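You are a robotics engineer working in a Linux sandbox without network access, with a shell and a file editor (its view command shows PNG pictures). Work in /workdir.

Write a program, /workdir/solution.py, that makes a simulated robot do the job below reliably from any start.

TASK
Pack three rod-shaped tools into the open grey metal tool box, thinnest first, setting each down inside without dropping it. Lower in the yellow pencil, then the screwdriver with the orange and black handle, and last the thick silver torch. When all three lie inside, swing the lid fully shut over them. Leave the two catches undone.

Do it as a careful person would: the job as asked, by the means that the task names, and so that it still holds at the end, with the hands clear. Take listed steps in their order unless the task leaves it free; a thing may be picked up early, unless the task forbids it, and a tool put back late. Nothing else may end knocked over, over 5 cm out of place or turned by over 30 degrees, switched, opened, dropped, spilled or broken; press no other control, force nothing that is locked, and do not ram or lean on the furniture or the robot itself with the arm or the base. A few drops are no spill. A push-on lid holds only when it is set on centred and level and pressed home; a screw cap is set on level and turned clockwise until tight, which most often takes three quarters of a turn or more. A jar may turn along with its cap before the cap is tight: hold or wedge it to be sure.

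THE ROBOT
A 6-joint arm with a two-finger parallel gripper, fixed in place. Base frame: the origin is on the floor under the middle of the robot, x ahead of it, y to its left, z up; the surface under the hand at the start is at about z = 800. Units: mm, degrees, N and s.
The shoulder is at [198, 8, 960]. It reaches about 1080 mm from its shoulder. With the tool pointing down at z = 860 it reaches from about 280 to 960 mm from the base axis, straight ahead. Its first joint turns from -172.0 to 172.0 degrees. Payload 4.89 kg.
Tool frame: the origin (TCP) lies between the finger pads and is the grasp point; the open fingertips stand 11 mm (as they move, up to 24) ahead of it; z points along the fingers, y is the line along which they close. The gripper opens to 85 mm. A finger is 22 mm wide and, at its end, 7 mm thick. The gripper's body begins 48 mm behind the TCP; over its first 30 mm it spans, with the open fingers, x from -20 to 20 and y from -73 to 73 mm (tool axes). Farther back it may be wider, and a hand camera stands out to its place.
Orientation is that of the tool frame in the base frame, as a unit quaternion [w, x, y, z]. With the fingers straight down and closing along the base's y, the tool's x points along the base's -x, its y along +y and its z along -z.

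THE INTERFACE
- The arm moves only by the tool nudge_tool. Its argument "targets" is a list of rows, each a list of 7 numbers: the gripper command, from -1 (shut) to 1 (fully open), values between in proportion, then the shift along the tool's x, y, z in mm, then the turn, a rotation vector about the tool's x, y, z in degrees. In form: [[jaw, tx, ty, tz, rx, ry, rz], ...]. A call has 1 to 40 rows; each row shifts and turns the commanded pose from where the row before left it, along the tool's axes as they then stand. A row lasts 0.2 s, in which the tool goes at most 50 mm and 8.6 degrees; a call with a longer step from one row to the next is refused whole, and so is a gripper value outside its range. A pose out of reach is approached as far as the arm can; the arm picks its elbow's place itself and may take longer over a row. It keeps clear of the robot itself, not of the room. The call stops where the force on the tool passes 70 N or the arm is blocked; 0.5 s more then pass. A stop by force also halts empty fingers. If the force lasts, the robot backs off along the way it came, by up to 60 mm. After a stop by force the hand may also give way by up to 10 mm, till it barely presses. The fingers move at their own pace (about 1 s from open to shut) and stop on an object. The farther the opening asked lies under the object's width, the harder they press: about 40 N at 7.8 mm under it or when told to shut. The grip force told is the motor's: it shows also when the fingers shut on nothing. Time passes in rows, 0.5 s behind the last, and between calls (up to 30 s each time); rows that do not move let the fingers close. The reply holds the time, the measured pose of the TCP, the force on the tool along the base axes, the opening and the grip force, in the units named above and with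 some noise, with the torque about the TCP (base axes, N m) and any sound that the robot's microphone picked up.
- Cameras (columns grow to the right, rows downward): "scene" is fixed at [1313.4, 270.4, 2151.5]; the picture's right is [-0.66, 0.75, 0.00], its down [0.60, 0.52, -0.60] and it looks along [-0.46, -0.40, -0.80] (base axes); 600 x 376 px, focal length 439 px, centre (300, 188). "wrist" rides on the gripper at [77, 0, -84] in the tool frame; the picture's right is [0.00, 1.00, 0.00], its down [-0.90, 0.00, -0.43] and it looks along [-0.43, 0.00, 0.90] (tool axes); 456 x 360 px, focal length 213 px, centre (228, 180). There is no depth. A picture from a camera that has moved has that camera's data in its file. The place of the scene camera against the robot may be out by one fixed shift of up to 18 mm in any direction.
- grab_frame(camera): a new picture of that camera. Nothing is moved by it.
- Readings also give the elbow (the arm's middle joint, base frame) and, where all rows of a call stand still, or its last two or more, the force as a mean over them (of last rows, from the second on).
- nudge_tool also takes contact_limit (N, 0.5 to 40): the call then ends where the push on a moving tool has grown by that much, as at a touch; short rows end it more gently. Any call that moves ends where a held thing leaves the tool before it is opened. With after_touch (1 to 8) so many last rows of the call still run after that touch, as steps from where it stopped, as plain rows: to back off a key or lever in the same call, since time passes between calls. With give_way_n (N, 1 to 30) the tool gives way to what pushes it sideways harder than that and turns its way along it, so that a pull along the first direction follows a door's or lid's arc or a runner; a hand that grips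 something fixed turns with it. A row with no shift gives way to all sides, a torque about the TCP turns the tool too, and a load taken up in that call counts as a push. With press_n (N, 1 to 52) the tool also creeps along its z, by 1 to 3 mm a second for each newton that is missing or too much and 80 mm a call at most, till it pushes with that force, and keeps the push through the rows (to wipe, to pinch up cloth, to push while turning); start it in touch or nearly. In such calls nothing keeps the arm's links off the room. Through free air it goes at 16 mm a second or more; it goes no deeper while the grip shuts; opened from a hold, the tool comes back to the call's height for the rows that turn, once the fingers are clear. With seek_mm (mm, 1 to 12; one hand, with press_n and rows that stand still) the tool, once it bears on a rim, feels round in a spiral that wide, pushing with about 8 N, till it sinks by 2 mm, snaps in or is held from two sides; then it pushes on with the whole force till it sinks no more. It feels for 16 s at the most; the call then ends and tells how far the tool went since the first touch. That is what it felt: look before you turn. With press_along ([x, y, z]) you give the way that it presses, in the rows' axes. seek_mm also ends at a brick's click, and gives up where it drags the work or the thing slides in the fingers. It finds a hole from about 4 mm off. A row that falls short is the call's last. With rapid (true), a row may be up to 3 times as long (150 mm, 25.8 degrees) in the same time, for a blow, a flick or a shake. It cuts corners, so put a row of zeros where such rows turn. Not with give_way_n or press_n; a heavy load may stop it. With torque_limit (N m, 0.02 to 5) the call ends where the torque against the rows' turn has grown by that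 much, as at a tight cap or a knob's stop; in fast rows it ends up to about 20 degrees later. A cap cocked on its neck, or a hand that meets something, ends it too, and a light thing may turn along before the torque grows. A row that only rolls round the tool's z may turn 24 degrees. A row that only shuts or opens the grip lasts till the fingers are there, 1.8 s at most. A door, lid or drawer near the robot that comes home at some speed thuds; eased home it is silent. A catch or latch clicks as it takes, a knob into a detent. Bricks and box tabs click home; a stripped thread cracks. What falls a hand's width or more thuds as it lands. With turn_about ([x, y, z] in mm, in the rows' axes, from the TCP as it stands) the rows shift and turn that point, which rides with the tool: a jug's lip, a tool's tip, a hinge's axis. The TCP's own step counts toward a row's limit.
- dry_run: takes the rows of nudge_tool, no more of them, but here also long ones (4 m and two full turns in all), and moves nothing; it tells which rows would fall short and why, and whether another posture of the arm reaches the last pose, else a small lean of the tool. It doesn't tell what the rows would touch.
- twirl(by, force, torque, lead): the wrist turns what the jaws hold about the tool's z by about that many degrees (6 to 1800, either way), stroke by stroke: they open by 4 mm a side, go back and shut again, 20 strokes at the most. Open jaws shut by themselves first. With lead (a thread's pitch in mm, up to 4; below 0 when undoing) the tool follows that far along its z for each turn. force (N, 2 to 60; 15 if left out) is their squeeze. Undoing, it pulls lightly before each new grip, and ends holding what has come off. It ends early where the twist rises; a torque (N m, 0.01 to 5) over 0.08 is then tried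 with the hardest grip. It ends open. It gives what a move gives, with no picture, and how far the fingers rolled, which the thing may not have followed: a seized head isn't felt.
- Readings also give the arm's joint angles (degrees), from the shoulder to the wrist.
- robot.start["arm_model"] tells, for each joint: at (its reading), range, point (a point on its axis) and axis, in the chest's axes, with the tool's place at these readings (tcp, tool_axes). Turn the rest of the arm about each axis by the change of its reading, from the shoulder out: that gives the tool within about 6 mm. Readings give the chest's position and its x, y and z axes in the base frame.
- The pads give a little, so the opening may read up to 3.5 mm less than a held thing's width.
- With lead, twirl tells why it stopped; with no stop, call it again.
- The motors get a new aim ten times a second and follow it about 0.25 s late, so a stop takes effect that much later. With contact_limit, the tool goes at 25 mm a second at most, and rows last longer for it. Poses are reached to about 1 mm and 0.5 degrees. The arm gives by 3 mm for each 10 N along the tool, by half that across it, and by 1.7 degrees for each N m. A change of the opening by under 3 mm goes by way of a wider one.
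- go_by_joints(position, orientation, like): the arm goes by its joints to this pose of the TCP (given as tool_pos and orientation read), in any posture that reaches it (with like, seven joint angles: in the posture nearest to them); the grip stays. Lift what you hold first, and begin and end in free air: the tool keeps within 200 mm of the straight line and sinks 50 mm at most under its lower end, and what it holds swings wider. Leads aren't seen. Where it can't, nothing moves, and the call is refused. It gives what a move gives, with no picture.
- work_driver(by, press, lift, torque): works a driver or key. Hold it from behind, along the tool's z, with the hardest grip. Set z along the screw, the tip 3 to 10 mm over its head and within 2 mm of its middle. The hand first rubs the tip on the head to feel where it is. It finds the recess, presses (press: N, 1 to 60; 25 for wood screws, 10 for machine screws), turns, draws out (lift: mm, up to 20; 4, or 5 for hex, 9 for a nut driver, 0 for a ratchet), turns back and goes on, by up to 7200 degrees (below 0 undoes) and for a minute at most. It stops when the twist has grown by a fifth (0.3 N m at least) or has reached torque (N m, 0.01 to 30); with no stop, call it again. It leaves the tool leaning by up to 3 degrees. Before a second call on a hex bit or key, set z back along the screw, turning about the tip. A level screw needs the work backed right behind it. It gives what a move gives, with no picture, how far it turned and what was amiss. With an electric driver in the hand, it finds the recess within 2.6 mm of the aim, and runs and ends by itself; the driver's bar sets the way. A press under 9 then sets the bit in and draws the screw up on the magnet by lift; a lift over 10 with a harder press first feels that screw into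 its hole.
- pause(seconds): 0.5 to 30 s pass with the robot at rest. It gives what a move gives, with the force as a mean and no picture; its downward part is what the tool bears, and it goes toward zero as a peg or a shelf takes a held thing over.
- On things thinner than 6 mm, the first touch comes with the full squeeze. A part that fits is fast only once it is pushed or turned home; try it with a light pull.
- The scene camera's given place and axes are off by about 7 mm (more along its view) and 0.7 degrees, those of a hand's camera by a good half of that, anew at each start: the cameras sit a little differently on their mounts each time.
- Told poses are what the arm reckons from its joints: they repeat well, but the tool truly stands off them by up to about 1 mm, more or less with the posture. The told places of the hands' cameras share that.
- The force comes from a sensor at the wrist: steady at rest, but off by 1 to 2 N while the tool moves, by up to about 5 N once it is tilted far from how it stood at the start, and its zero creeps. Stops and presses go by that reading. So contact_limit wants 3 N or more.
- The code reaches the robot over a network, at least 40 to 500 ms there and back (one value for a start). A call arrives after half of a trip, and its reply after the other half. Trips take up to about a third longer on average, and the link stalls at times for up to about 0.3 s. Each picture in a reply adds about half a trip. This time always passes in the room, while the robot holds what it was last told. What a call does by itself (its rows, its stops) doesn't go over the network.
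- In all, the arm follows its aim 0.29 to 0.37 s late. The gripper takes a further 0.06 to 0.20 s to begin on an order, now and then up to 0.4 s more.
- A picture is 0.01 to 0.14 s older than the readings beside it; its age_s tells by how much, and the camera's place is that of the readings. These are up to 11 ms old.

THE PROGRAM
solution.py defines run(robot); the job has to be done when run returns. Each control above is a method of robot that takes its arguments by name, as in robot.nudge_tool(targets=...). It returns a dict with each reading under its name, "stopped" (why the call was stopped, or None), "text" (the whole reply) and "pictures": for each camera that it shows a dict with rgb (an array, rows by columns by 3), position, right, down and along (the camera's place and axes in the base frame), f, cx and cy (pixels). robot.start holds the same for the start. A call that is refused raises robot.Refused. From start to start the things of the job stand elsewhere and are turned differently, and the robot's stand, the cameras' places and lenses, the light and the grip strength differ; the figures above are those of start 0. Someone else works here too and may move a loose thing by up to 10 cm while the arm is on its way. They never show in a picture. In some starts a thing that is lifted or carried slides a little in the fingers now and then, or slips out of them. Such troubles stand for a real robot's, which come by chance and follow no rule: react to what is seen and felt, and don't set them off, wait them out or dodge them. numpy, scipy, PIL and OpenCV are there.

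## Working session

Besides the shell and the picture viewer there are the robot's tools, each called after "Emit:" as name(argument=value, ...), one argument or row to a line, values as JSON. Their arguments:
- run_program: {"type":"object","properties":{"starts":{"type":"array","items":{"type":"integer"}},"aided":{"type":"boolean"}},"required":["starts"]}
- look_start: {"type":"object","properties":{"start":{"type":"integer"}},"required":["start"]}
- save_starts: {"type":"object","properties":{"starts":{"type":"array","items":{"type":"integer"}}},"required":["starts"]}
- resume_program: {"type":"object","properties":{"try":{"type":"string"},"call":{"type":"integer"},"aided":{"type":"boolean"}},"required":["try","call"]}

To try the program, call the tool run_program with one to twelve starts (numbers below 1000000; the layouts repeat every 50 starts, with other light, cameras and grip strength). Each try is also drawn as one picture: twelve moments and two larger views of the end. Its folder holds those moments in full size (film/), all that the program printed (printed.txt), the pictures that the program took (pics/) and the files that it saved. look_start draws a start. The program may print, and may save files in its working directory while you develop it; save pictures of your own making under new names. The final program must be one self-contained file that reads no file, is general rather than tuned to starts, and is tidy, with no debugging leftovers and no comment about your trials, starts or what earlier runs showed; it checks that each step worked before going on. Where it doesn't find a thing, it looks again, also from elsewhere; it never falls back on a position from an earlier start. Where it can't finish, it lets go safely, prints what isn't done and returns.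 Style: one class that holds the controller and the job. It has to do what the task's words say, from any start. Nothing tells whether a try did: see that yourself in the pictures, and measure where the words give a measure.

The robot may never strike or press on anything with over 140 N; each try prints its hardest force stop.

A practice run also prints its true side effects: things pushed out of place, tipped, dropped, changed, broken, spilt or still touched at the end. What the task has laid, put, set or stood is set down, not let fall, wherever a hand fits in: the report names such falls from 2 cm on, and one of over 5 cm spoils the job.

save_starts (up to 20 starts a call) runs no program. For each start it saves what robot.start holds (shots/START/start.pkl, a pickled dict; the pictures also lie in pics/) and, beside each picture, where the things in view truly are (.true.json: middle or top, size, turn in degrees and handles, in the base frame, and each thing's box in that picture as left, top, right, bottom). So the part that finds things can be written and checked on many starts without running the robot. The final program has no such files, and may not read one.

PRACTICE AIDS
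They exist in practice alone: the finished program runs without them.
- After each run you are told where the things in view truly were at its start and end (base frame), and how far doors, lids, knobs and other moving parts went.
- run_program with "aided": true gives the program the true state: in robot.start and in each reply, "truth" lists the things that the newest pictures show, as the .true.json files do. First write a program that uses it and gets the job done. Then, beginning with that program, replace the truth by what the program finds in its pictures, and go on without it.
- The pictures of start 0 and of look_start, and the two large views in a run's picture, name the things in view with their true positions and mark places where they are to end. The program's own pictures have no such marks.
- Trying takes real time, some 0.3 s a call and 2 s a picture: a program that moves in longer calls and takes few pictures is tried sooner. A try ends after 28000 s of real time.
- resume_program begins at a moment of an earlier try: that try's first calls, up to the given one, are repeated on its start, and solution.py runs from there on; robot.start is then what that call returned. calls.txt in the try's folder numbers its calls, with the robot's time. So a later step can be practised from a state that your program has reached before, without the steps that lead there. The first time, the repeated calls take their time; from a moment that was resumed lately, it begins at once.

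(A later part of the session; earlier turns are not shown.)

```bash
cd /workdir; cat src/a_head.py src/b_model.py
```

```text
"""Pack a pencil, a screwdriver and a torch into a tool box and swing its lid shut.

Lengths are in mm, angles in degrees, poses are 4 x 4 matrices in the base frame.
The box's frame lies on the bench under its middle, x towards the hinge and y along it.
The lid's frame lies on the hinge, x towards the lid's free edge and z out of its top.
A rod's frame lies in the middle of its axis, x towards its point or lens.
"""
import itertools
from types import SimpleNamespace

import cv2
import numpy as np
from scipy import ndimage
from scipy.optimize import least_squares
from scipy.sparse.csgraph import dijkstra
from scipy.spatial.transform import Rotation

X, Y, Z = np.eye(3)
BENCH = 800.0
CARRY_HEIGHT = BENCH + 260      # above whatever else stands on the bench

# The arm
SHOULDER = np.array([60.0, 0.0, 960.0])
UPPER_ARM, FOREARM, ELBOW_OFFSET, WRIST_OFFSET, WRIST, HAND = 425, 392, 7, 127, 100, 242
JOINT_MIN = np.array([-140, -45, 9, -60, 14, -171])
JOINT_MAX = np.array([115, 105, 160, 267, 166, 171])
JOINT_LEVER = np.array([14, 12, 9, 5, 5, 2])    # about how far a degree moves the hand
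FULL_GAP = 85.0
SURVEY = [(q1, -8, 58, 58, 90, 0) for q1 in (-68, -14, 40)]
CAMERA_IN_HAND = np.array([[0, -0.9026, -0.4305, 77], [1, 0, 0, 0],
                           [0, -0.4305, 0.9026, -84], [0, 0, 0, 1]])
MOUNT_PLAY = np.repeat([(14, 0.7), (0.7, 0.4)], 3, axis=1)       # shifts and turns; scene and wrist camera
MAST = [((-120, -195, 0), (-70, -145, 1500)), ((-125, -260, 1490), (-30, -80, 1585))]

# The box
BOX_X, BOX_Y, BOX_Z, WALL, FLOOR = 100.0, 200.0, 130.0, 2.0, 3.0
HINGE_X, LID_OPEN, LID_REACH, LID_DEPTH = 101.5, 105.0, 201.0, 40.0
LIP_REACH, LIP_Y, LIP_THICK = 214.0, 141.0, 5.0
BAR_REACH, BAR_HEIGHT, BAR_Y, BAR_THICK = 101.5, 68.0, 66.0, 9.0
LID_TIPS = 56.0                 # from here on the lid comes down by its own weight
LID_APPROACH = 55.0
LID_ANGLES = (0, 4, 8, 15, 25, *range(60, 106, 3))
BOX_SEEN = 0.45                 # the support of its edges from which on it counts as measured
HIDING_PLACES = [(0, 0), (200, -130), (200, 130), (0, 300), (0, -300), (-220, 0)]

# The rods. shape: (x, radius) along the axis. hold: the first, best and last x to grip at.
# width: at that place. tip_height: what the fingertips keep from the ground under the rod.
# parts: (colour, first x, last x, weight in the match).
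RODS = {
    "pencil": SimpleNamespace(
        height=4.0, width=8.0, hold=(-74, 0, 62), most_roll=8, tip_height=1.0,
        shape=[(-86, 4), (86, 4)], colours=("yellow", "pink"),
        parts=[("yellow", -61, 72, 0.92), ("pink", -85, -79, 0.08)]),
    "screwdriver": SimpleNamespace(
        height=15.5, width=31.0, hold=(-88, -48, -20), most_roll=32, tip_height=3.0,
        shape=[(-103, 12), (-92, 16), (-50, 16), (-24, 12.5), (0, 13), (1, 3), (99, 3)], colours=("orange", "black", "steel"),
        parts=[("orange", -20, -4, 0.35), ("orange", -98, -91, 0.2), ("black", -82, -30, 0.3), ("steel", 12, 82, 0.15)]),
    "torch": SimpleNamespace(
        height=19.0, width=27.0, hold=(-68, -10, 5), most_roll=32, tip_height=4.0,
        shape=[(-83, 14), (24, 14), (47, 21), (85, 21)], colours=("steel",),
        parts=[("steel", -80, -6, 0.45), ("steel", 24, 42, 0.15), ("steel", 50, 82, 0.4)]),
}
UNSEEN = 0.2                                # the match that a hidden part counts for
ROD_SEEN, ROD_GLIMPSED, ROD_LOST = 0.58, 0.36, 0.2      # grades of a match
GRASP_PLAY, RELEASE_PLAY = 24.0, 14.0       # how much wider than a rod the fingers open
PLACING_SPREAD = (10, 20, 12, 7, 3)         # steps of the search for x, y, yaw, roll and tilt


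class Stuck(Exception):
    """A step of the job cannot be done."""


def unit(v):
    return v / np.linalg.norm(v, axis=-1, keepdims=True)


def dot(a, b):
    return np.sum(a * b, axis=-1)


def shift(x=0.0, y=0.0, z=0.0):
    """Translations; the arguments may be arrays."""
    offset = np.stack(np.broadcast_arrays(x, y, z), axis=-1)
    pose = np.tile(np.eye(4), offset.shape[:-1] + (1, 1))
    pose[..., :3, 3] = offset
    return pose


def turn(axis, degrees):
    """Rotations about an axis through the origin; the angle may be an array."""
    angles = np.asarray(np.radians(degrees))[..., None, None]
    cross = np.zeros((4, 4))
    cross[:3, :3] = np.cross(np.eye(3), axis)
    return np.eye(4) + np.sin(angles) * cross + (1 - np.cos(angles)) * (cross @ cross)


def apply(pose, points):
    """Points (..., n, 3) carried by poses (..., 4, 4)."""
    return points @ np.swapaxes(pose[..., :3, :3], -1, -2) + pose[..., None, :3, 3]


def between(start, end, count):
    """Poses on the straight way from start to end, the start left out."""
    parts = np.arange(1, count + 1)[:, None] / count
    swing = Rotation.from_matrix(start[:3, :3].T @ end[:3, :3]).as_rotvec()
    poses = shift(*(start[:3, 3] + parts * (end[:3, 3] - start[:3, 3])).T)
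    poses[:, :3, :3] = start[:3, :3] @ Rotation.from_rotvec(parts * swing).as_matrix()
    return poses


def apart(a, b):
    """Distance and angle between two poses."""
    cosine = (np.trace(a[:3, :3].T @ b[:3, :3]) - 1) / 2
    return np.linalg.norm(a[:3, 3] - b[:3, 3]), np.degrees(np.arccos(np.clip(cosine, -1, 1)))


def grid(*choices):
    """Every combination of the choices, as one array per choice."""
    return np.array(list(itertools.product(*choices)), float).T


def over(value, limit):
    return np.maximum(value - limit, 0)


def cramp(room):
    """A cost for having little room."""
    return 0.7 * over(22, room) + 3 * over(12, room) + 12 * over(5, room)


def search(cost, seeds, spread, keep=32, rounds=8):
    """Improve the cheapest seeds (n, k) by random steps, giving ever more of them to the best.

    cost takes k arrays. Returns the improved seeds and their costs, cheapest first.
    """
    random = np.random.default_rng(0)
    costs = np.concatenate([cost(*part.T) for part in np.array_split(seeds, 1 + len(seeds) // 2000)])
    best, costs = seeds[np.argsort(costs)[:keep]], np.sort(costs)[:keep]
    for alive in np.geomspace(len(best), min(len(best), 4), rounds).astype(int):
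        shape = (alive, 24 * keep // alive, len(spread))
        steps = random.normal(0, spread, shape) * (random.random(shape) < 0.5)
        steps *= np.r_[0, np.geomspace(0.1, 2, shape[1] - 1)][:, None]
        tried = best[:alive, None] + steps
        outcome = cost(*tried.reshape(-1, len(spread)).T).reshape(shape[:2])
        best[:alive], costs[:alive] = tried[np.arange(alive), outcome.argmin(axis=1)], outcome.min(axis=1)
        best, costs = best[np.argsort(costs)], np.sort(costs)
    return best, costs


class ToolPacker:
    """The controller and the job."""

    def __init__(self, robot):
        self.robot = robot
        self.gap = FULL_GAP         # the opening that the fingers were last told
        self.mounts = np.zeros((2, 6))      # how the cameras sit against their told places
        self.likely_mounts = np.zeros((2, 6))
        self.box, self.lid_angle = None, LID_OPEN
        self.rods, self.slots = {}, {}
        self.load = None            # the held rod's name and how it was picked
        self.read(robot.start)


    # ------------------------------------------------------------------ arm model

    @staticmethod
    def forward(joints):
        """Tool poses for joint angles (n, 6), and balls (n, m, 4) that cover the arm's links."""
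        q1, q2, q3, q4, q5, q6 = np.radians(joints).T[..., None]
        ahead, left = np.cos(q1) * X + np.sin(q1) * Y, np.cos(q1) * Y - np.sin(q1) * X
        elbow = SHOULDER + ELBOW_OFFSET * left + UPPER_ARM * (np.sin(q2) * ahead + np.cos(q2) * Z)
        wrist1 = elbow + FOREARM * (np.sin(q2 + q3) * ahead + np.cos(q2 + q3) * Z)
        wrist2 = wrist1 + WRIST_OFFSET * left
        link = np.cos(q2 + q3 - q4) * ahead - np.sin(q2 + q3 - q4) * Z
        wrist3 = wrist2 + WRIST * link
        z = np.cos(q5) * left - np.sin(q5) * np.cross(link, left)
        x = np.sin(q6) * np.cross(link, z) - np.cos(q6) * link
        poses = shift(*(wrist3 + HAND * z).T)
        poses[:, :3, :3] = np.stack([x, np.cross(z, x), z], axis=-1)
        thin = elbow + 0.3 * (wrist1 - elbow)
        caps = elbow + 165 * left, wrist1 - 28 * left, wrist2 - 26 * link, wrist3 - 26 * z
        links = [(SHOULDER + 138 * left, elbow + 131 * left, 60, 7), (caps[0], elbow + 70 * left, 75, 2),
                 (elbow, thin, 58, 3), (thin, wrist1, 41, 14), (wrist1, wrist2, 42, 5), (wrist2, wrist3, 42, 4),
                 (wrist3, wrist3 + 25 * z, 42, 2), *((cap, cap, 47, 1) for cap in caps[1:])]
        balls = [np.c_[a + part * (b - a), np.full(len(a), radius)]
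                 for a, b, radius, count in links for part in np.linspace(0, 1, count)]
        return poses, np.stack(balls, axis=1)

    @staticmethod
    def inverse(poses):
        """Joint angles (..., 6) with the elbow up; NaN for a pose that is out of reach."""
        x, z = poses[..., :3, 0], poses[..., :3, 2]
        wrist3 = poses[..., :3, 3] - HAND * z - SHOULDER
        with np.errstate(invalid="ignore", divide="ignore"):
            q1 = np.arctan2(wrist3[..., 1], wrist3[..., 0]) - np.arcsin(
                (ELBOW_OFFSET + WRIST_OFFSET) / np.hypot(wrist3[..., 0], wrist3[..., 1]))
            cos1, sin1 = np.cos(q1)[..., None], np.sin(q1)[..., None]
            ahead, left = cos1 * X + sin1 * Y, cos1 * Y - sin1 * X
            link = unit(np.cross(z, left))
            wrist1 = wrist3 - WRIST * link
            out, up = dot(wrist1, ahead), wrist1[..., 2]
            q3 = np.arccos((out ** 2 + up ** 2 - UPPER_ARM ** 2 - FOREARM ** 2) / (2 * UPPER_ARM * FOREARM))
            q2 = np.arctan2(out, up) - np.arctan2(FOREARM * np.sin(q3), UPPER_ARM + FOREARM * np.cos(q3))
            q4 = q2 + q3 - np.arctan2(-link[..., 2], dot(link, ahead))
            q6 = np.arctan2(dot(x, np.cross(link, z)), -dot(x, link))
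            joints = np.degrees(np.stack([q1, q2, q3, q4, np.arccos(dot(z, left)), q6], axis=-1))
            joints[..., 3] = (joints[..., 3] + 76) % 360 - 76
            joints[~np.all((joints > JOINT_MIN) & (joints < JOINT_MAX), axis=-1)] = np.nan
        return joints

    @staticmethod
    def strain(joints):
        """A cost for postures that are stretched, folded or near a joint's end."""
        cost = (over(28, joints[..., 2]) + over(joints[..., 2], 145) + over(abs(joints[..., 4] - 90), 55)
                + over(abs(joints[..., 5]), 155))
        return np.where(np.isnan(cost), np.inf, cost)

    @staticmethod
    def fingertip(gap):
        """How far the fingertips stand ahead of the TCP; they swing on links."""
        return np.sqrt(57.0 ** 2 - (gap / 2 - 5) ** 2) - 32.5

    def hand(self, gap, fingers=True):
        """Balls (x, y, z, radius) in the tool's frame that cover the hand."""
        y, tip = gap / 2, self.fingertip(gap)
        knuckle = np.array([0, min(57 + 0.15 * gap, 63), -62 - 0.31 * gap, 9])
        joint = np.array([0, y + 26, tip - 49, 11])
        side = [knuckle, joint, (knuckle + joint) / 2, (0, 12, -68, 19), (0, 24, -86, 19)]
        if fingers:
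            side += [(x, y + 4, tip - 4, 4) for x in (-7, 0, 7)]
            side += [(x, y + 7, tip - back, 7.5) for x in (-4, 4) for back in (15, 25, 35)]
            side += [(x, y + 7, tip - 45, 10) for x in (-9, 9)]
        middle = [(0, 0, z, 43) for z in (-125, -155, -188)]
        middle += [(-43, 0, -90, 21), (-43, 0, -108, 21), (81, 0, -100, 23), (52, 0, -116, 12)]
        return np.vstack([side, np.array(side) * (1, -1, 1, 1), middle])

    @staticmethod
    def rod_balls(name, pose):
        """Balls that cover a rod at a pose."""
        xs, radii = np.array(RODS[name].shape, float).T
        along = np.linspace(xs[0] + radii[0] / 2, xs[-1] - radii[-1] / 2, 16)
        return np.c_[apply(pose, np.outer(along, X)), np.interp(along, xs, radii)]

    @staticmethod
    def lid_on_box(angle):
        return shift(HINGE_X, 0, BOX_Z) @ turn(Y, angle) @ turn(Z, 180)

    def lid_pose(self, angle):
        return self.box @ self.lid_on_box(angle)

    def box_blocks(self):
        """The box's walls and catches as blocks: (pose, lower corner, upper corner)."""
        x, y, z = BOX_X, BOX_Y, BOX_Z
        corners = [((-x, -y, 0), (WALL - x, y, z)), ((x - WALL, -y, 0), (x + 3, y, z + 3)),
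                   ((-x, -y, 0), (x, WALL - y, z)), ((-x, y - WALL, 0), (x, y, z)),
                   ((-x - 68, -126, 72), (-x, -92, 112)), ((-x - 68, 92, 72), (-x, 126, 112))]
        return [(self.box, *pair) for pair in corners]

    def lid_blocks(self, angle):
        corners = [((0, -BOX_Y, 0), (LID_REACH, BOX_Y, LID_DEPTH)),
                   ((0, -LIP_Y, 0), (LIP_REACH, LIP_Y, LIP_THICK)),
                   ((BAR_REACH - 6, -BAR_Y, 0), (BAR_REACH + 6, BAR_Y, BAR_HEIGHT + 5))]
        return [(self.lid_pose(angle), *pair) for pair in corners]

    def rod_blocks(self, rods=None, but=None, only=None):
        blocks = []
        for name, pose in (rods or self.rods).items():
            if name != but and only in (None, name):
                blocks += [(pose, (x0, -max(r0, r1), -max(r0, r1)), (x1, max(r0, r1), max(r0, r1)))
                           for (x0, r0), (x1, r1) in itertools.pairwise(RODS[name].shape)]
        return blocks

    def obstacles(self, lid=True):
        blocks = [(np.eye(4), *pair) for pair in MAST]
        if self.box is not None:
            blocks += self.box_blocks() + (self.lid_blocks(self.lid_angle) if lid else [])
        return blocks

    @staticmethod
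    def distance(balls, blocks):
        """The least distance from balls (..., m, 4) to the blocks; below 0 where they overlap."""
        least = np.full(balls.shape[:-2], 1000.0)
        for pose, low, high in blocks:
            local = apply(np.linalg.inv(pose), balls[..., :3])
            outside = np.maximum(np.maximum(low - local, local - high), 0)
            least = np.minimum(least, np.min(np.sqrt(dot(outside, outside)) - balls[..., 3], axis=-1))
        return least

    @staticmethod
    def hidden(eyes, points, blocks):
        """Whether blocks stand between the eyes and the points."""
        covered = False
        for pose, low, high in blocks:
            start, end = ((v - pose[:3, 3]) @ pose[:3, :3] for v in (eyes, points))
            a, b = ((corner - start) / (end - start + 1e-9) for corner in (low, high))
            enter, leave = np.minimum(a, b).max(axis=-1), np.maximum(a, b).min(axis=-1)
            covered = covered | (np.maximum(enter, 0) < np.minimum(leave, 1 - 3 / np.linalg.norm(end - start, axis=-1)))
        return covered

    @staticmethod
    def carried(poses, balls):
        """Balls of the tool's frame at the given tool poses."""
        centres = apply(poses, balls[:, :3])
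        return np.concatenate([centres, np.broadcast_to(balls[:, 3:], centres.shape[:-1] + (1,))], axis=-1)

    def clearance(self, joints, body, blocks):
        """The room that the arm and the balls of body have in postures (n, 6); below 0 if they have none."""
        room = np.full(len(joints), -100.0)
        valid = ~np.isnan(joints[:, 0])
        if valid.any():
            poses, links = self.forward(joints[valid])
            body = self.carried(poses, body)
            bulky = np.concatenate([links, body[:, body[0, :, 3] > 21.5]], axis=1)
            stand = [(np.eye(4), SHOULDER - (75, 75, 900), SHOULDER + 75)]
            room[valid] = np.min([self.distance(np.concatenate([links, body], axis=1), blocks),
                                  self.distance(body, stand),
                                  np.min(bulky[..., 2] - bulky[..., 3], axis=1) - BENCH], axis=0)
        return room

    def passage(self, poses, body, blocks):
        """The room along a string of tool poses; below 0 if the arm cannot follow it smoothly."""
        joints = self.inverse(poses)
        if not np.all(abs(np.diff(joints, axis=0)) < 40):
            return -100.0
        return self.clearance(joints, body, blocks).min()
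```

```bash
cd /workdir; cat src/c_plan.py
```

```text
    # ------------------------------------------------------------------ planning

    def route(self, goal, body):
        """Postures that lead the arm to the goal posture through free air, or None (a lazy road map)."""
        blocks = self.obstacles()
        ends = np.array([self.joints, goal])
        end_poses = self.forward(ends)[0]
        end_room = self.clearance(ends, body, blocks)

        def is_free(joints):
            places = self.forward(joints)[0][:, None, :3, 3]
            offsets = places - end_poses[:, :3, 3]
            ramp = end_poses[:, 2, 3] - 10 + 0.8 * over(np.hypot(offsets[..., 0], offsets[..., 1]), 70)
            needed = np.min(end_room - 4 + 0.06 * np.linalg.norm(offsets, axis=-1), axis=1)
            return ((places[:, 0, 2] > np.minimum(ramp.min(axis=1), CARRY_HEIGHT)) &
                    (self.clearance(joints, body, blocks) > np.minimum(needed, 28)))

        def leg_is_free(a, b):
            return is_free(np.linspace(a, b, 2 + int(np.linalg.norm((a - b) * JOINT_LEVER) / 20))).all()

        if leg_is_free(*ends):
            return [goal]
        random = np.random.default_rng(0)
        for spread, count in ((70, 60), (150, 150), (250, 300)):
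            nodes = [ends]
            for pose, end, other in zip(end_poses, ends, ends[::-1]):
                offsets = random.normal(0, spread, (count, 3))
                offsets[:, 2] = abs(offsets[:, 2]) + over(CARRY_HEIGHT, pose[2, 3]) * random.uniform(0, 1.4, count)
                joints = self.inverse(shift(*offsets.T) @ pose)
                joints[:, 5] = end[5]
                joints[:, 3:] += (other - end)[3:] * over(random.uniform(-1, 1, (count, 1)), 0)
                joints = joints[~np.isnan(joints[:, 0])]
                nodes.append(joints[is_free(joints)] if len(joints) else joints)
            nodes = np.vstack(nodes)
            lengths = np.linalg.norm((nodes[:, None] - nodes) * JOINT_LEVER, axis=-1) + 30
            lengths += 0.0005 * lengths ** 2
            checked = set()
            for _ in range(500):
                total, before = dijkstra(lengths, indices=1, return_predecessors=True)
                if np.isinf(total[0]):
                    break
                way = [0]
                while way[-1] != 1:
                    way.append(before[way[-1]])
                for a, b in set(itertools.pairwise(way)) - checked:
                    if not leg_is_free(nodes[a], nodes[b]):
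                        lengths[a, b] = lengths[b, a] = np.inf
                        break
                    checked.add((a, b))
                else:
                    return list(nodes[way[1:]])
        return None

    def way_out(self, pose, body, blocks, lengths):
        """The best pose to draw back to along a straight line, or None if there is no room."""
        inward = unit((SHOULDER - pose[:3, 3]) * (1, 1, 0))
        back = -pose[:3, 2]
        here = self.passage(pose[None], body, blocks)
        best, best_score = None, -np.inf
        headings = [back, Z, back + Z, back + 0.4 * inward, Z + 0.3 * inward]
        headings += [up + 0.4 * side * self.box[:3, axis] for up in (back, Z) for side in (1, -1) for axis in (0, 1)]
        for rank, heading in enumerate(unit(np.array(headings))):
            for length in lengths if heading[2] > 0.3 else []:
                end = shift(*(length * heading)) @ pose
                room = self.passage(between(pose, end, 14), body, blocks)
                score = min(room, 20) - 0.3 * rank + 0.03 * length - 0.1 * self.strain(self.inverse(end))
                if min(room, here) > 1 and room > min(here - 3, 12) and score > best_score:
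                    best, best_score = end, score
        return best

    def pinch(self, name, along, roll, pitch, flip):
        """Tool poses in a rod's frame that pinch it as deeply as the ground under it allows."""
        spec = RODS[name]
        facing = turn(X, 180 + roll) @ turn(Z, 180 * flip) @ turn(Y, pitch)
        roll, pitch = np.radians(abs(roll)), np.radians(abs(pitch))
        depth = (spec.height - spec.tip_height - (spec.width / 2 + 8) * np.sin(roll)) / np.cos(roll)
        beyond = (depth - 11 * np.sin(pitch)) / np.cos(pitch)
        return shift(along) @ facing @ shift(0, 0, beyond - self.fingertip(spec.width))

    def grasp_cost(self, name, along, roll, pitch, flip):
        spec = RODS[name]
        joints = self.inverse(self.rods[name] @ self.pinch(name, along, roll, pitch, flip))
        room = self.clearance(joints, self.hand(spec.width + GRASP_PLAY), self.obstacles() + self.rod_blocks(but=name))
        first, best, last = spec.hold
        beyond = over(first, along) + over(along, last) + over(abs(roll), spec.most_roll) + over(abs(pitch), 65)
        return (0.15 * abs(along - best) + abs(roll) * (0.3 + 8 / spec.most_roll) + 0.3 * abs(pitch)
                + over(abs(pitch), 30) + 50 * beyond + self.strain(joints) + cramp(room))

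    def placing(self, name, grip, x, y, yaw, roll, tilt):
        """The rod's and the tool's poses for laying the rod at (x, y, yaw) in the box.

        The hand is rolled about the rod by roll. Where the arm has no room to come right down,
        tilt sets the rod on one end with the held end a little higher. Also gives by how much
        the rod's middle then still settles.
        """
        spec = RODS[name]
        held = turn(X, roll - grip[1]) @ self.pinch(name, *grip)
        tips = self.carried(turn(Y, tilt) @ held, self.hand(spec.width + RELEASE_PLAY / 2))
        sunk = -spec.height - np.min(tips[..., 2] - tips[..., 3], axis=-1)
        settle = np.maximum(spec.shape[-1][0] * np.sin(np.radians(abs(tilt))), sunk)
        rod = self.box @ shift(x, y, FLOOR + spec.height + settle) @ turn(Z, yaw) @ turn(Y, tilt)
        return rod, rod @ held, settle

    def placing_cost(self, name, grip, x, y, yaw, roll, tilt):
        rod, pose, settle = self.placing(name, grip, x, y, yaw, roll, tilt)
        joints, blocks = self.inverse(pose), self.obstacles()
        hand = self.hand(RODS[name].width + RELEASE_PLAY)
        rod = self.carried(rod, self.rod_balls(name, np.eye(4)))
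        room = np.minimum(self.clearance(joints, hand, blocks), self.distance(rod, blocks))
        low = np.concatenate([rod, self.carried(pose, hand[hand[:, 2] > -5])], axis=1)
        cost = (self.strain(joints) + cramp(room) + 0.3 * abs(roll) + 3.5 * settle + 8 * over(settle, 15)
                + 0.04 * over(120, abs(y)) + 50 * (over(settle, 30) + over(abs(x), BOX_X - 20) + over(abs(y), BOX_Y - 20)))
        for other in RODS.keys() - {name}:
            spare = self.distance(low, self.slots.get(other, []) + self.rod_blocks(only=other))
            cost += over(18, spare) * 0.5 + over(4, spare) * 2 + (spare < 0) * RODS[other].width
        return cost

    @staticmethod
    def placing_seeds(count):
        random = np.random.default_rng(1)
        return np.c_[random.uniform((-40, -130, 0, -25), (40, 130, 360, 25), (count, 4)),
                     random.choice((0, 0, 0, 10, -10), count)]

    def reserve_slots(self):
        """Keep room in the box for each rod and the fingers on it, the thickest choosing first."""
        self.slots = {}
        for name in ("torch", "screwdriver"):
            along = RODS[name].hold[1]

            def cost(pitch, flip, *place):
                return 0.3 * abs(pitch) + self.placing_cost(name, (along, 0 * pitch, pitch, flip), *place)

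            grips = np.resize(grid((0, 15, -15, 30, -30), (0, 1)).T, (4000, 2))
            pitch, flip, *place = search(cost, np.c_[grips, self.placing_seeds(4000)], (8, 0, *PLACING_SPREAD))[0][0]
            rod, reach = self.placing(name, (along, 0.0, pitch, flip), *place)[0], RODS[name].width / 2 + 16
            self.slots[name] = self.rod_blocks({name: rod}) + [(rod, (along - 11, -reach, -10), (along + 11, reach, 0))]

    def plan_pick(self, name):
        """The grip that is cheapest together with the placing it allows, and the route to it."""
        spec = RODS[name]
        grips = grid(spec.hold, np.linspace(-1, 1, 7) * spec.most_roll, range(-60, 61, 10), (0, 1)).T
        costs = self.grasp_cost(name, *grips.T)
        if np.isinf(costs.min()):
            return None
        odds = 1 / (20 + costs - costs.min()) ** 3
        grips = np.random.default_rng(2).choice(grips, 6000, p=odds / odds.sum())

        def cost(*choice):
            return self.grasp_cost(name, *choice[:4]) + self.placing_cost(name, choice[:4], *choice[4:])

        blocks, hand = self.obstacles() + self.rod_blocks(but=name), self.hand(spec.width + GRASP_PLAY)
        choices, costs = search(cost, np.c_[grips, self.placing_seeds(6000)], (12, 5, 8, 0, *PLACING_SPREAD), 48, 16)
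        for choice, c in zip(choices, costs):
            grip = choice[:4]
            held = self.pinch(name, *grip)
            body = np.vstack([hand, self.rod_balls(name, np.linalg.inv(held))])
            hover = self.way_out(self.rods[name] @ held, body, blocks, (130, 90))
            route = hover is not None and self.route(self.inverse(hover), hand)
            if route:
                return SimpleNamespace(grip=grip, place=choice[4:], route=route, cost=c,
                                       back=hover @ np.linalg.inv(self.rods[name] @ held))
        return None

    def plan_placing(self, name, pick):
        """Where to lay the held rod, the pose to start down from, and the route to that."""
        width = RODS[name].width
        rod = self.rod_balls(name, np.linalg.inv(self.pinch(name, *pick.grip)))
        seeds = np.vstack([pick.place, self.placing_seeds(4000)])
        for place, c in zip(*search(lambda *place: self.placing_cost(name, pick.grip, *place), seeds, PLACING_SPREAD)):
            lying, pose, settle = self.placing(name, pick.grip, *place)
            rise = BENCH + BOX_Z + 70 - lying[2, 3]
            hover = self.way_out(pose, np.vstack([self.hand(width + RELEASE_PLAY), rod]), self.obstacles(), (rise,))
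            route = hover is not None and self.route(self.inverse(hover), np.vstack([self.hand(width), rod]))
            if route:
                return SimpleNamespace(place=place, rod=lying, pose=pose, hover=hover, settle=settle, route=route, cost=c)
        return None

    def swing_poses(self, angles, style, along, first_lean, last_lean, slant, flip):
        """Tool poses and finger gaps (options, angles) that take the lid along.

        "bar": the fingers pinch the bar of the handle. "fork": they straddle the lid's free edge
        loosely and draw out at the end until only the lip rests on the lower finger. "lip": they
        pinch the lip, for a lid at arm's length, and turn into a fork once it tips over.
        The lean is the angle about the hinge line between the lid's plane and the hand.
        """
        along, first_lean, last_lean, slant, flip = (v[:, None] for v in (along, first_lean, last_lean, slant, flip))
        lean = last_lean + (first_lean - last_lean) * angles / LID_OPEN
        sin, cos = np.sin(np.radians(lean)), np.cos(np.radians(lean))
        if style == "bar":
            anchor, depth, aside = shift(BAR_REACH, along, BAR_HEIGHT), 12.0, 0.0
            gap = np.full(lean.shape, BAR_THICK)
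        else:
            anchor, lip = shift(LIP_REACH, along, 0), LIP_REACH - LID_REACH
            low = np.minimum((lip + WALL) * sin, 0)
            deep = 17 if style == "lip" else np.maximum(lip * cos - LID_DEPTH * sin + 13, 17)
            depth = (lip - 4) / cos + (deep - (lip - 4) / cos) * np.interp(angles, (10, 30), (0, 1))
            high = np.maximum(lip * sin + LID_DEPTH * cos, (LID_DEPTH + depth * sin) / cos * (sin > 0))
            gap = np.maximum(np.max(high - low, axis=1) + 6, (high - low)[:, 0] + 20)[:, None] + 0 * lean
            gap[gap > FULL_GAP] = np.nan
            pushing = np.interp(angles, (55, 72, 98, LID_OPEN), (0, 1, 1, 0.5))
            if style == "lip":
                gap += (LIP_THICK * cos - low - gap) * np.interp(angles, (LID_TIPS - 12, LID_TIPS), (0, 1))
                gap[(lean > -20) & (angles >= LID_TIPS)] = np.nan
                pushing = 0
            aside = (1 - pushing) * (low + gap / 2) + pushing * (high - gap / 2)
        lead = self.fingertip(gap) * np.cos(np.radians(slant)) + 11 * abs(np.sin(np.radians(slant)))
        hand = turn(Y, -90) @ turn(Z, 180 * flip - 90) @ turn(Y, slant)
        return self.lid_pose(angles) @ anchor @ turn(Y, -lean) @ shift(lead - depth, 0, aside) @ hand, gap

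    def lid_swings(self):
        """Ways to swing the lid shut, cheapest first: (style, option)."""
        angles = self.lid_angle * np.array([1, 1, 0.91, 0.81, 0.69, 0.56, 0.43, 0.29, 0.17, 0.09, 0, 0])
        clear_of_lid = shift(0, 0, -LID_APPROACH * np.r_[1, np.zeros(len(angles) - 2), 1])
        slants, places, found = range(-60, 61, 15), (-110, -55, 0, 55, 110), []
        styles = {"fork": grid(places, (-55, -45, -30, -15, 0, 20), (15, 25, 35, 45), slants, (0, 1)),
                  "lip": grid(places, (-85, -78, -70, -60), (15, 20, 25, 35), slants, (0, 1)),
                  "bar": grid((-30, 0, 30), (40, 50, 60, 75, 90), (50, 60, 75, 90, 105, 120), slants, (0, 1))}
        for style, options in styles.items():
            along, first_lean, last_lean, slant, _ = options
            poses, gaps = self.swing_poses(angles, style, *options)
            joints = self.inverse(poses @ clear_of_lid)
            smooth = np.flatnonzero(np.all(abs(np.diff(joints, axis=1)) < 45, axis=(1, 2)))
            cost = 0.25 * abs(slant) + 0.02 * abs(along) + self.strain(joints).max(axis=1) + 15 * (style != "fork")
            if style == "bar":
                cost += 0.2 * abs(last_lean - first_lean) + 0.5 * over(55, np.minimum(first_lean, last_lean))
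            else:
                cost += 0.4 * over(-first_lean, 30) + 0.4 * over(last_lean, 30)
            for i in smooth[np.argsort(cost[smooth])[:150]]:
                room = min(self.clearance(joints[i, k, None], self.hand(gaps[i, k], fingers=False),
                                          self.obstacles(lid=False) + self.lid_blocks(angle))[0]
                           for k, angle in enumerate(angles))
                wrists = self.forward(joints[i])[1][:, 19:]
                lowest = np.min(wrists[..., 2] - wrists[..., 3])
                if room > 3:
                    found.append((cost[i] + cramp(room + 4) + 0.3 * over(CARRY_HEIGHT - 20, lowest), style, options[:, i, None], room, lowest))
        return sorted(found, key=lambda swing: swing[0])

    def plan_look(self, marks, distance, unlike=None):
        """A route to where the hand's camera sees the marks from about that distance.

        unlike is a tool pose from which the hand should be well turned.
        """
        lean_x, lean_y, spin, farther = grid(*[range(-45, 46, 9)] * 2, range(0, 360, 20), (0.85, 1, 1.2, 1.5))
        eyes = (shift(*marks.mean(axis=0)) @ turn(X, lean_x) @ turn(Y, lean_y) @ shift(0, 0, distance * farther)
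                @ turn(Z, spin) @ turn(X, 180 - 16))
        poses = eyes @ np.linalg.inv(CAMERA_IN_HAND)
        joints = self.inverse(poses)
        seen = apply(np.linalg.inv(eyes), marks)
        across, down = seen[..., 0] / seen[..., 2], seen[..., 1] / seen[..., 2]
        outside = over(abs(across), 0.85) + over(down, 0.1) + over(-0.72, down)
        hidden = self.hidden(eyes[:, None, :3, 3], marks, self.obstacles())
        cost = (0.5 * np.hypot(lean_x, lean_y) + 40 * abs(farther - 1) + 200 * outside.mean(axis=1)
                + 100 * hidden.mean(axis=1) + 0.5 * self.strain(joints) + 2 * over(BENCH + 170, poses[:, 2, 3])
                + 0.006 * np.linalg.norm(np.nan_to_num(joints - self.joints) * JOINT_LEVER, axis=1))
        if unlike is not None:
            cost += 30 * over(poses[:, :3, 1] @ unlike[:3, 1], -0.3)
        best = np.argsort(cost)[:600]
        cost = cost[best] + cramp(self.clearance(joints[best], self.hand(FULL_GAP), self.obstacles()) - 20)
        for i in np.argsort(cost)[:min(6, np.sum(cost < 200))]:
            route = self.route(joints[best[i]], self.hand(self.gap))
            if route:
                return route
        return None
```

```bash
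cd /workdir; cat src/d_move.py src/e_see.py
```

```text
    # ------------------------------------------------------------------ moving

    def read(self, reply):
        """Take over the readings of a reply."""
        self.pose = shift(*reply["tool_pos"])
        self.pose[:3, :3] = Rotation.from_quat(reply["orientation"], scalar_first=True).as_matrix()
        self.joints = np.delete(reply["joint angles"], 2)
        self.opening = reply["finger_gap"]

    def move(self, poses, step=45.0, gaps=None, **limits):
        """Go through the poses in rows of at most step mm. Tells whether nothing stopped the arm."""
        rows, last = [], self.pose
        for pose, gap in zip(poses, [self.gap] * len(poses) if gaps is None else gaps):
            length, angle = apart(last, pose)
            rows += [(part, gap) for part in between(last, pose, 1 + int(max(length / step, angle / 7.5)))]
            last = pose
        while rows:
            targets, last = [], self.pose
            for pose, self.gap in rows[:40]:
                change = np.linalg.inv(last) @ pose
                swing = Rotation.from_matrix(change[:3, :3]).as_rotvec(degrees=True)
                targets.append([2 * self.gap / FULL_GAP - 1, *change[:3, 3], *swing])
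                last = pose
            reply = self.robot.nudge_tool(targets=np.array(targets).tolist(), **limits)
            self.read(reply)
            if reply["stopped"] or apart(self.pose, last)[0] > 12:
                return False
            rows = rows[40:]
        return True

    def set_gap(self, gap):
        if gap != self.gap:
            self.gap = gap
            self.read(self.robot.nudge_tool(targets=[[float(2 * gap / FULL_GAP - 1)] + [0] * 6]))

    def travel(self, route, step=45.0):
        """Follow a route of postures, each leg straight in the joints' angles."""
        poses = []
        for start, end in itertools.pairwise([self.joints, *route]):
            fine = self.forward(np.linspace(start, end, 400))[0]
            pace = np.cumsum([max(length / step, angle / 7.5) for length, angle in map(apart, fine, fine[1:])])
            count = 1 + int(pace[-1] / 0.93)
            poses += list(fine[1:][np.searchsorted(pace, np.arange(1, count) * pace[-1] / count)]) + [fine[-1]]
        return self.move(poses, step)

    # ------------------------------------------------------------------ seeing

    def snap(self, camera):
        """Take a picture, with the hand masked out.

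        Its colours are kept as logarithms, so that shadows drop out of their differences, and are
        balanced on its darkest parts, which are the robot's own.
        """
        picture = self.robot.grab_frame(camera=camera)["pictures"][camera]
        told = shift(*picture["position"])
        told[:3, :3] = np.transpose([picture[axis] for axis in ("right", "down", "along")])
        logs = np.log(cv2.GaussianBlur(np.float32(picture["rgb"]), (0, 0), 0.6) + 6)
        darkest = (logs[-60:] if camera == "wrist" else logs).reshape(-1, 3)
        darkest = darkest[np.argsort(darkest.max(axis=1))[:len(darkest) // 10]]
        logs -= np.median(darkest - darkest[:, 1:2], axis=0)
        view = SimpleNamespace(told=told, on_hand=camera == "wrist", f=picture["f"], rgb=picture["rgb"], logs=logs,
                               centre=np.array([picture["cx"], picture["cy"]]) - 0.5)
        if view.on_hand:
            inner, tip = max(self.opening / 2 - 1.5, 0), self.fingertip(self.opening) + 2
            blocks = [((-24, 24), (-60, 60), (-80, -62))]
            for side in (1, -1):
                blocks += [((-13, 13), (side * inner, side * (inner + 12)), (-45, tip)),
                           ((-15, 15), (side * (inner + 3), side * (inner + 38)), (-70, tip - 38))]
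            for block in blocks:
                corners = self.project(view, apply(self.pose, grid(*block).T))
                cv2.fillConvexPoly(logs, cv2.convexHull(np.int32(corners)), (np.nan,) * 3)
        return view

    def calibrate(self, views):
        """Find how the hand's camera is shifted on its mount, by the dark pads of the open fingers."""
        image = cv2.GaussianBlur(np.float32(np.max([view.rgb for view in views], axis=0).mean(axis=2)), (0, 0), 1)
        outline = np.vstack([np.linspace((8, 0, 0), (-8, 0, 0), 10), np.linspace((-10.5, 0, -4), (-10.5, 0, -30), 10)])
        outline += self.fingertip(FULL_GAP) * Z
        across = np.outer(FULL_GAP / 2 + np.array([2, 0.4, -0.4]), (1, -1))
        probes = apply(np.linalg.inv(CAMERA_IN_HAND), outline + across[..., None, None] * Y)

        def cost(*offset):
            seen = probes - np.transpose(offset)[:, None, None, None]
            values = self.sample(image, views[0].centre + views[0].f * seen[..., :2] / seen[..., 2:])
            return -np.mean((values[:, 0] < 60) * np.tanh((values[:, 2] - values[:, 1]) / 60), axis=(1, 2))

        self.mounts[1, :3] = search(cost, grid(*[np.arange(-15, 15.1, 1.5)] * 3).T, (1, 1, 1), keep=16)[0][0]
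        self.likely_mounts = self.mounts.copy()

    def camera(self, view, mounts=None):
        """The pose of a view's camera, corrected for how it sits on its mount."""
        mount = (self.mounts if mounts is None else mounts)[int(view.on_hand)]
        offset = shift(*mount[:3])
        offset[:3, :3] = Rotation.from_rotvec(mount[3:], degrees=True).as_matrix()
        return view.told @ offset

    def project(self, view, points, mounts=None):
        camera = self.camera(view, mounts)
        seen = (points - camera[:3, 3]) @ camera[:3, :3]
        return view.centre + view.f * seen[..., :2] / np.maximum(seen[..., 2:], 1)

    @staticmethod
    def sample(image, pixels):
        """The image's values at pixels (n, ..., 2); NaN outside the picture and on the hand."""
        flat = np.float32(pixels.reshape(len(pixels), -1, 2))
        values = cv2.remap(image, flat, None, cv2.INTER_LINEAR, borderValue=(np.nan,) * 4)
        return values.reshape(pixels.shape[:-1] + image.shape[2:])

    @staticmethod
    def colour(view, name):
        """How much each pixel has of a colour; a good match stands out from its ground by about 1."""
        red, green, blue = cv2.split(view.logs)
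        tint = abs(red - blue + 0.04) + 1.5 * abs(red + blue - 2 * green)
        texture = cv2.GaussianBlur(abs(green - cv2.GaussianBlur(green, (0, 0), 1.5)), (0, 0), 1.0)
        return {"yellow": over(green - blue, -0.1) - 3 * over(red - green, 0.25) - 3 * over(green - red, 0.3),
                "orange": np.clip(3 * (red - green) - 4 * over(blue - green, -0.15) * (red > green), 0, 1.2),
                "pink": np.clip(3 * (red - green), 0, 1),
                "black": -1.2 * blue - 2 * np.minimum(tint, 0.3),
                "steel": 0.5 * green - 2.5 * np.minimum(tint, 0.3) - 4 * over(red - blue, 0.08) + 8 * np.minimum(texture, 0.06),
                "grey": np.clip(2 - 5 * tint, 0, 1) * (green < 5.3),
                "bench": (np.clip(5 * (blue - red - 0.1) + 4 * over(green, 5.2) * (blue >= red), 0, 1)
                          * np.clip(4 - 10 * (blue - green), 0, 1))}[name]

    # The box

    def box_edges(self, angle, spacing=12):
        """Points on the edges of the box and its lid, and their directions, in the box's frame."""
        def outline(x0, x1, y, z):
            return list(itertools.pairwise([(x0, -y, z), (x1, -y, z), (x1, y, z), (x0, y, z), (x0, -y, z)]))

        x, y = BOX_X - WALL, BOX_Y - WALL
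        body = outline(-BOX_X, BOX_X, BOX_Y, 0) + outline(-x, x, y, FLOOR) + outline(-x, x, y, BOX_Z - 4)
        body += [((a, b, 0), (a, b, BOX_Z)) for a in (-BOX_X, BOX_X) for b in (-BOX_Y, BOX_Y)]
        lid = outline(0, LID_REACH - 2, y, 1) + outline(0, LID_REACH - 1, y + 1, LID_DEPTH)
        lid += [((a, b, 0), (a, b, LID_DEPTH)) for a in (0, LID_REACH - 1) for b in (-y - 1, y + 1)]
        lines = np.vstack([body, apply(self.lid_on_box(angle), np.array(lid, float))])
        points = [np.linspace(a, b, int(np.linalg.norm(b - a) / spacing) + 2)[1:-1] for a, b in lines]
        return np.vstack(points), np.repeat(unit(lines[:, 1] - lines[:, 0]), list(map(len, points)), axis=0)

    def edge_matches(self, view, angle, reach):
        """For the edge points in sight: their indices, the best edge within reach pixels of each,
        the direction across that edge, and its strength from 0 to 1."""
        points, directions = self.box_edges(angle)
        points = apply(self.box, points)
        pixels = self.project(view, points)
        across = unit(self.project(view, points + directions @ self.box[:3, :3].T) - pixels)[:, ::-1] * (1, -1)
        steps = np.arange(-reach - 1, reach + 1.1, 0.5)
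        strips = pixels[:, None, None] + steps[:, None, None] * across[:, None, None]
        profile = self.sample(view.logs, strips + np.arange(-2, 3)[:, None] * across[:, None, None, ::-1] * (1, -1)).mean(axis=2)
        contrast = np.linalg.norm(profile[:, 4:] - profile[:, :-4], axis=-1)
        walls = self.box_blocks() + self.lid_blocks(angle)
        seen = np.flatnonzero(~self.hidden(self.camera(view)[:3, 3], points, walls) & ~np.isnan(contrast).any(axis=1))
        contrast, steps = contrast[seen], steps[2:-2]
        peaks = contrast * (contrast == ndimage.maximum_filter1d(contrast, 5, axis=1))
        peaks[:, [0, -1]] = 0
        strength = peaks / (peaks + 0.2)
        best = np.argmax(strength * (1 - 0.4 * (steps / reach) ** 2), axis=1)
        return seen, pixels[seen] + steps[best, None] * across[seen], across[seen], strength[np.arange(len(seen)), best]

    def box_support(self, views, angle):
        """How well the pictures bear out the edges of the box with its lid at that angle, from 0 to 1."""
        strengths = np.concatenate([self.edge_matches(view, angle, 2)[3] for view in views])
        return strengths.sum() / (len(strengths) + 20)

    def fit_box(self, views, reaches, calibrate=False):
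        """Move the box's model onto the edges in the pictures; with calibrate, the cameras' mounts too."""
        points = self.box_edges(self.lid_angle)[0]
        for reach in reaches:
            matches = [self.edge_matches(view, self.lid_angle, reach) for view in views]

            def misses(change):
                placed = apply(self.box @ shift(*change[:2]) @ turn(Z, change[2]), points)
                mounts = self.likely_mounts + change[3:].reshape(2, 6) if calibrate else None
                parts = [0.6 * strength * np.arctan(dot(self.project(view, placed[seen], mounts) - found, across) / (0.3 * reach))
                         for view, (seen, found, across, strength) in zip(views, matches)]
                return np.concatenate(parts + [change / np.r_[80, 80, 20, MOUNT_PLAY.ravel()][:len(change)]])

            start = np.r_[np.zeros(3), (self.mounts - self.likely_mounts).ravel() if calibrate else []]
            change = least_squares(misses, start, max_nfev=10).x
            self.box = self.box @ shift(*change[:2]) @ turn(Z, change[2])
            if calibrate:
                self.mounts = self.likely_mounts + change[3:].reshape(2, 6)

    def find_box(self, views):
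        """For each heading, search the bench for a grey body of the box's shape; its edges decide."""
        lid = apply(self.lid_on_box(self.lid_angle), grid((40, 115, 190), (-180, -60, 60, 180), (20,)).T)
        filling = np.vstack([grid((-85, 0, 85), (-185, -62, 62, 185), (15, 115)).T, lid])
        greys = [cv2.GaussianBlur(self.colour(view, "grey"), (0, 0), 2) for view in views]
        x, y = grid(range(-200, 1101, 20), range(-1100, 1101, 20))
        places = shift(x, y, BENCH)[abs(np.hypot(x, y) - 750) < 350]
        mounts, fits = self.mounts, []
        for yaw in range(0, 360, 15):
            points = apply(places @ turn(Z, yaw), filling)
            grey = np.array([self.sample(image, self.project(view, points)) for view, image in zip(views, greys)])
            grey = np.mean(np.nansum(grey, axis=0) / (np.sum(~np.isnan(grey), axis=0) + 0.3), axis=1)
            self.box, self.mounts = places[grey.argmax()] @ turn(Z, yaw), mounts
            self.fit_box(views, (14, 10))
            self.fit_box(views, (7, 4, 3), calibrate=True)
            fits.append((self.box_support(views, self.lid_angle), self.box, self.mounts))
        _, self.box, self.mounts = max(fits, key=lambda fit: fit[0])

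    # The rods

    def rod_match(self, name, view, image, poses):
        """How well a rod at each of the poses explains the picture, from 0 to 1.

        Each part must stand out by its colour from free ground on both sides, and the first part's
        colour must not go on beyond the rod's ends.
        """
        spec = RODS[name]
        eye, heading = self.camera(view)[:3, 3], poses[:, None, :3, 0]

        def cross_sections(along):
            axis = poses[:, None, :3, 3] + along[..., None] * heading
            side = unit(np.cross(heading, axis - eye))
            radius = np.interp(along, *np.transpose(spec.shape))[..., None]
            blur = np.maximum(1.5 * np.linalg.norm(axis - eye, axis=-1, keepdims=True) / view.f, 1.2)
            across = np.concatenate([over(radius, blur) * (-1, -0.5, 0, 0.5, 1), (radius + blur) * (-1, 1),
                                     (1.3 * radius + 2 * blur) * (-1, 1)], axis=-1)
            bulge = np.sqrt(over(radius ** 2, across ** 2))
            points = axis[:, :, None] + across[..., None] * side[:, :, None] + bulge[..., None] * np.cross(heading, side)[:, :, None]
            return self.sample(image, self.project(view, points))

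        def stands_out(values):
            inside = 0.8 * values[..., :5].mean(-1) + 0.2 * values[..., :5].max(-1)
            left, right = values[..., 5::2].mean(-1), values[..., 6::2].mean(-1)
            return np.tanh(1.8 * over(inside - np.maximum(left, right) + 0.25 * abs(left - right), 0))

        match = 1
        for colour, first, last, weight in spec.parts:
            values = cross_sections(np.linspace(first, last, 2 + int((last - first) / 14)))
            part = stands_out(values[..., spec.colours.index(colour)]) * (0.2 + 0.8 * values[..., 5:, -1].mean(-1))
            match *= (0.03 + np.nan_to_num(part, nan=UNSEEN).mean(axis=1)) ** weight
        for (x, radius), outward in ((spec.shape[0], -1), (spec.shape[-1], 1)):
            cosine = abs(dot(unit(poses[:, None, :3, 3] + x * heading - eye), heading))
            margin = radius * np.minimum(cosine / np.sqrt(1 - cosine ** 2), 3) + (3, 8, 16)
            beyond = stands_out(cross_sections(x + outward * margin)[..., 0])
            match *= 1 - 0.35 * np.nan_to_num(beyond, nan=UNSEEN).mean(axis=1)
        return match

    def rod_image(self, name, view):
        """A picture in the rod's colours and, last, as free ground; NaN where the box would hide the rod.

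        Also gives the spot on the bench that each pixel looks at.
        """
        camera = self.camera(view)
        rows, columns = np.indices(view.logs.shape[:2])
        rays = np.dstack([(np.dstack([columns, rows]) - view.centre) / view.f, np.ones(rows.shape)]) @ camera[:3, :3].T
        spots = camera[:3, 3] + rays * ((BENCH + RODS[name].height - camera[2, 3]) / np.minimum(rays[..., 2:], -0.01))
        image = np.dstack([self.colour(view, colour) for colour in (*RODS[name].colours, "bench")])
        image[self.in_box(spots), -1] = 1
        image[self.hidden(camera[:3, 3], spots, self.box_blocks() + self.lid_blocks(self.lid_angle))] = np.nan
        return image, spots

    def in_box(self, points):
        return np.all(abs((points - self.box[:3, 3]) @ self.box[:3, :2]) < (BOX_X, BOX_Y), axis=-1)

    def lying(self, name, x, y, yaw):
        """The poses of a rod that lies at (x, y, yaw), on the bench or on the box's floor."""
        pose = shift(x, y, BENCH + RODS[name].height) @ turn(Z, yaw)
        return shift(0, 0, FLOOR * self.in_box(pose[..., :3, 3])) @ pose

    @staticmethod
    def offset(a, b):
        """How far the ends of a rod at poses a lie from those of one at b."""
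        return np.linalg.norm(apply(a - b, np.outer((-80, 80), X)), axis=-1).max(axis=-1)

    def find_rod(self, name, view, expected=None):
        """The likeliest pose of a rod in a picture, and its match. An expected pose gets a head start."""
        image, spots = self.rod_image(name, view)
        main = np.nan_to_num(image[..., 0], nan=np.nanmedian(image[..., 0]))
        size = 2 * int(2.5 * RODS[name].width * view.f / (view.told[2, 3] - BENCH)) + 7
        odds = np.clip(cv2.morphologyEx(main, cv2.MORPH_TOPHAT, np.ones((size, size))) - 0.2, 1e-6, 1).astype(float)
        odds *= (0.02 + cv2.blur(np.nan_to_num(image[..., -1]), (size, size))) ** 2
        odds *= 1e-9 + (abs(np.hypot(spots[..., 0], spots[..., 1]) - 700) < 500)
        random = np.random.default_rng(0)
        spots = random.choice(spots.reshape(-1, 3), 12000, p=odds.ravel() / odds.sum())
        yaw = random.uniform(0, 360, len(spots))
        _, first, last, _ = RODS[name].parts[0]
        seeds = np.c_[(shift(*spots.T) @ turn(Z, yaw) @ shift(-(first + last) / 2))[:, :2, 3], yaw]
        if expected is not None:
            place = *expected[:2, 3], np.degrees(np.arctan2(expected[1, 0], expected[0, 0]))
            seeds[:2000] = place + random.normal(0, 1, (2000, 3)) * np.linspace(0, (15, 15, 8), 2000)

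        def cost(*place):
            poses = self.lying(name, *place)
            doubt = 0 if expected is None else 0.18 * np.tanh(self.offset(poses, expected) / 30)
            return doubt - self.rod_match(name, view, image, poses)

        pose = self.lying(name, *search(cost, seeds, (8, 8, 4), keep=48, rounds=12)[0][0])
        return SimpleNamespace(pose=pose, match=self.rod_match(name, view, image, pose[None])[0])
```

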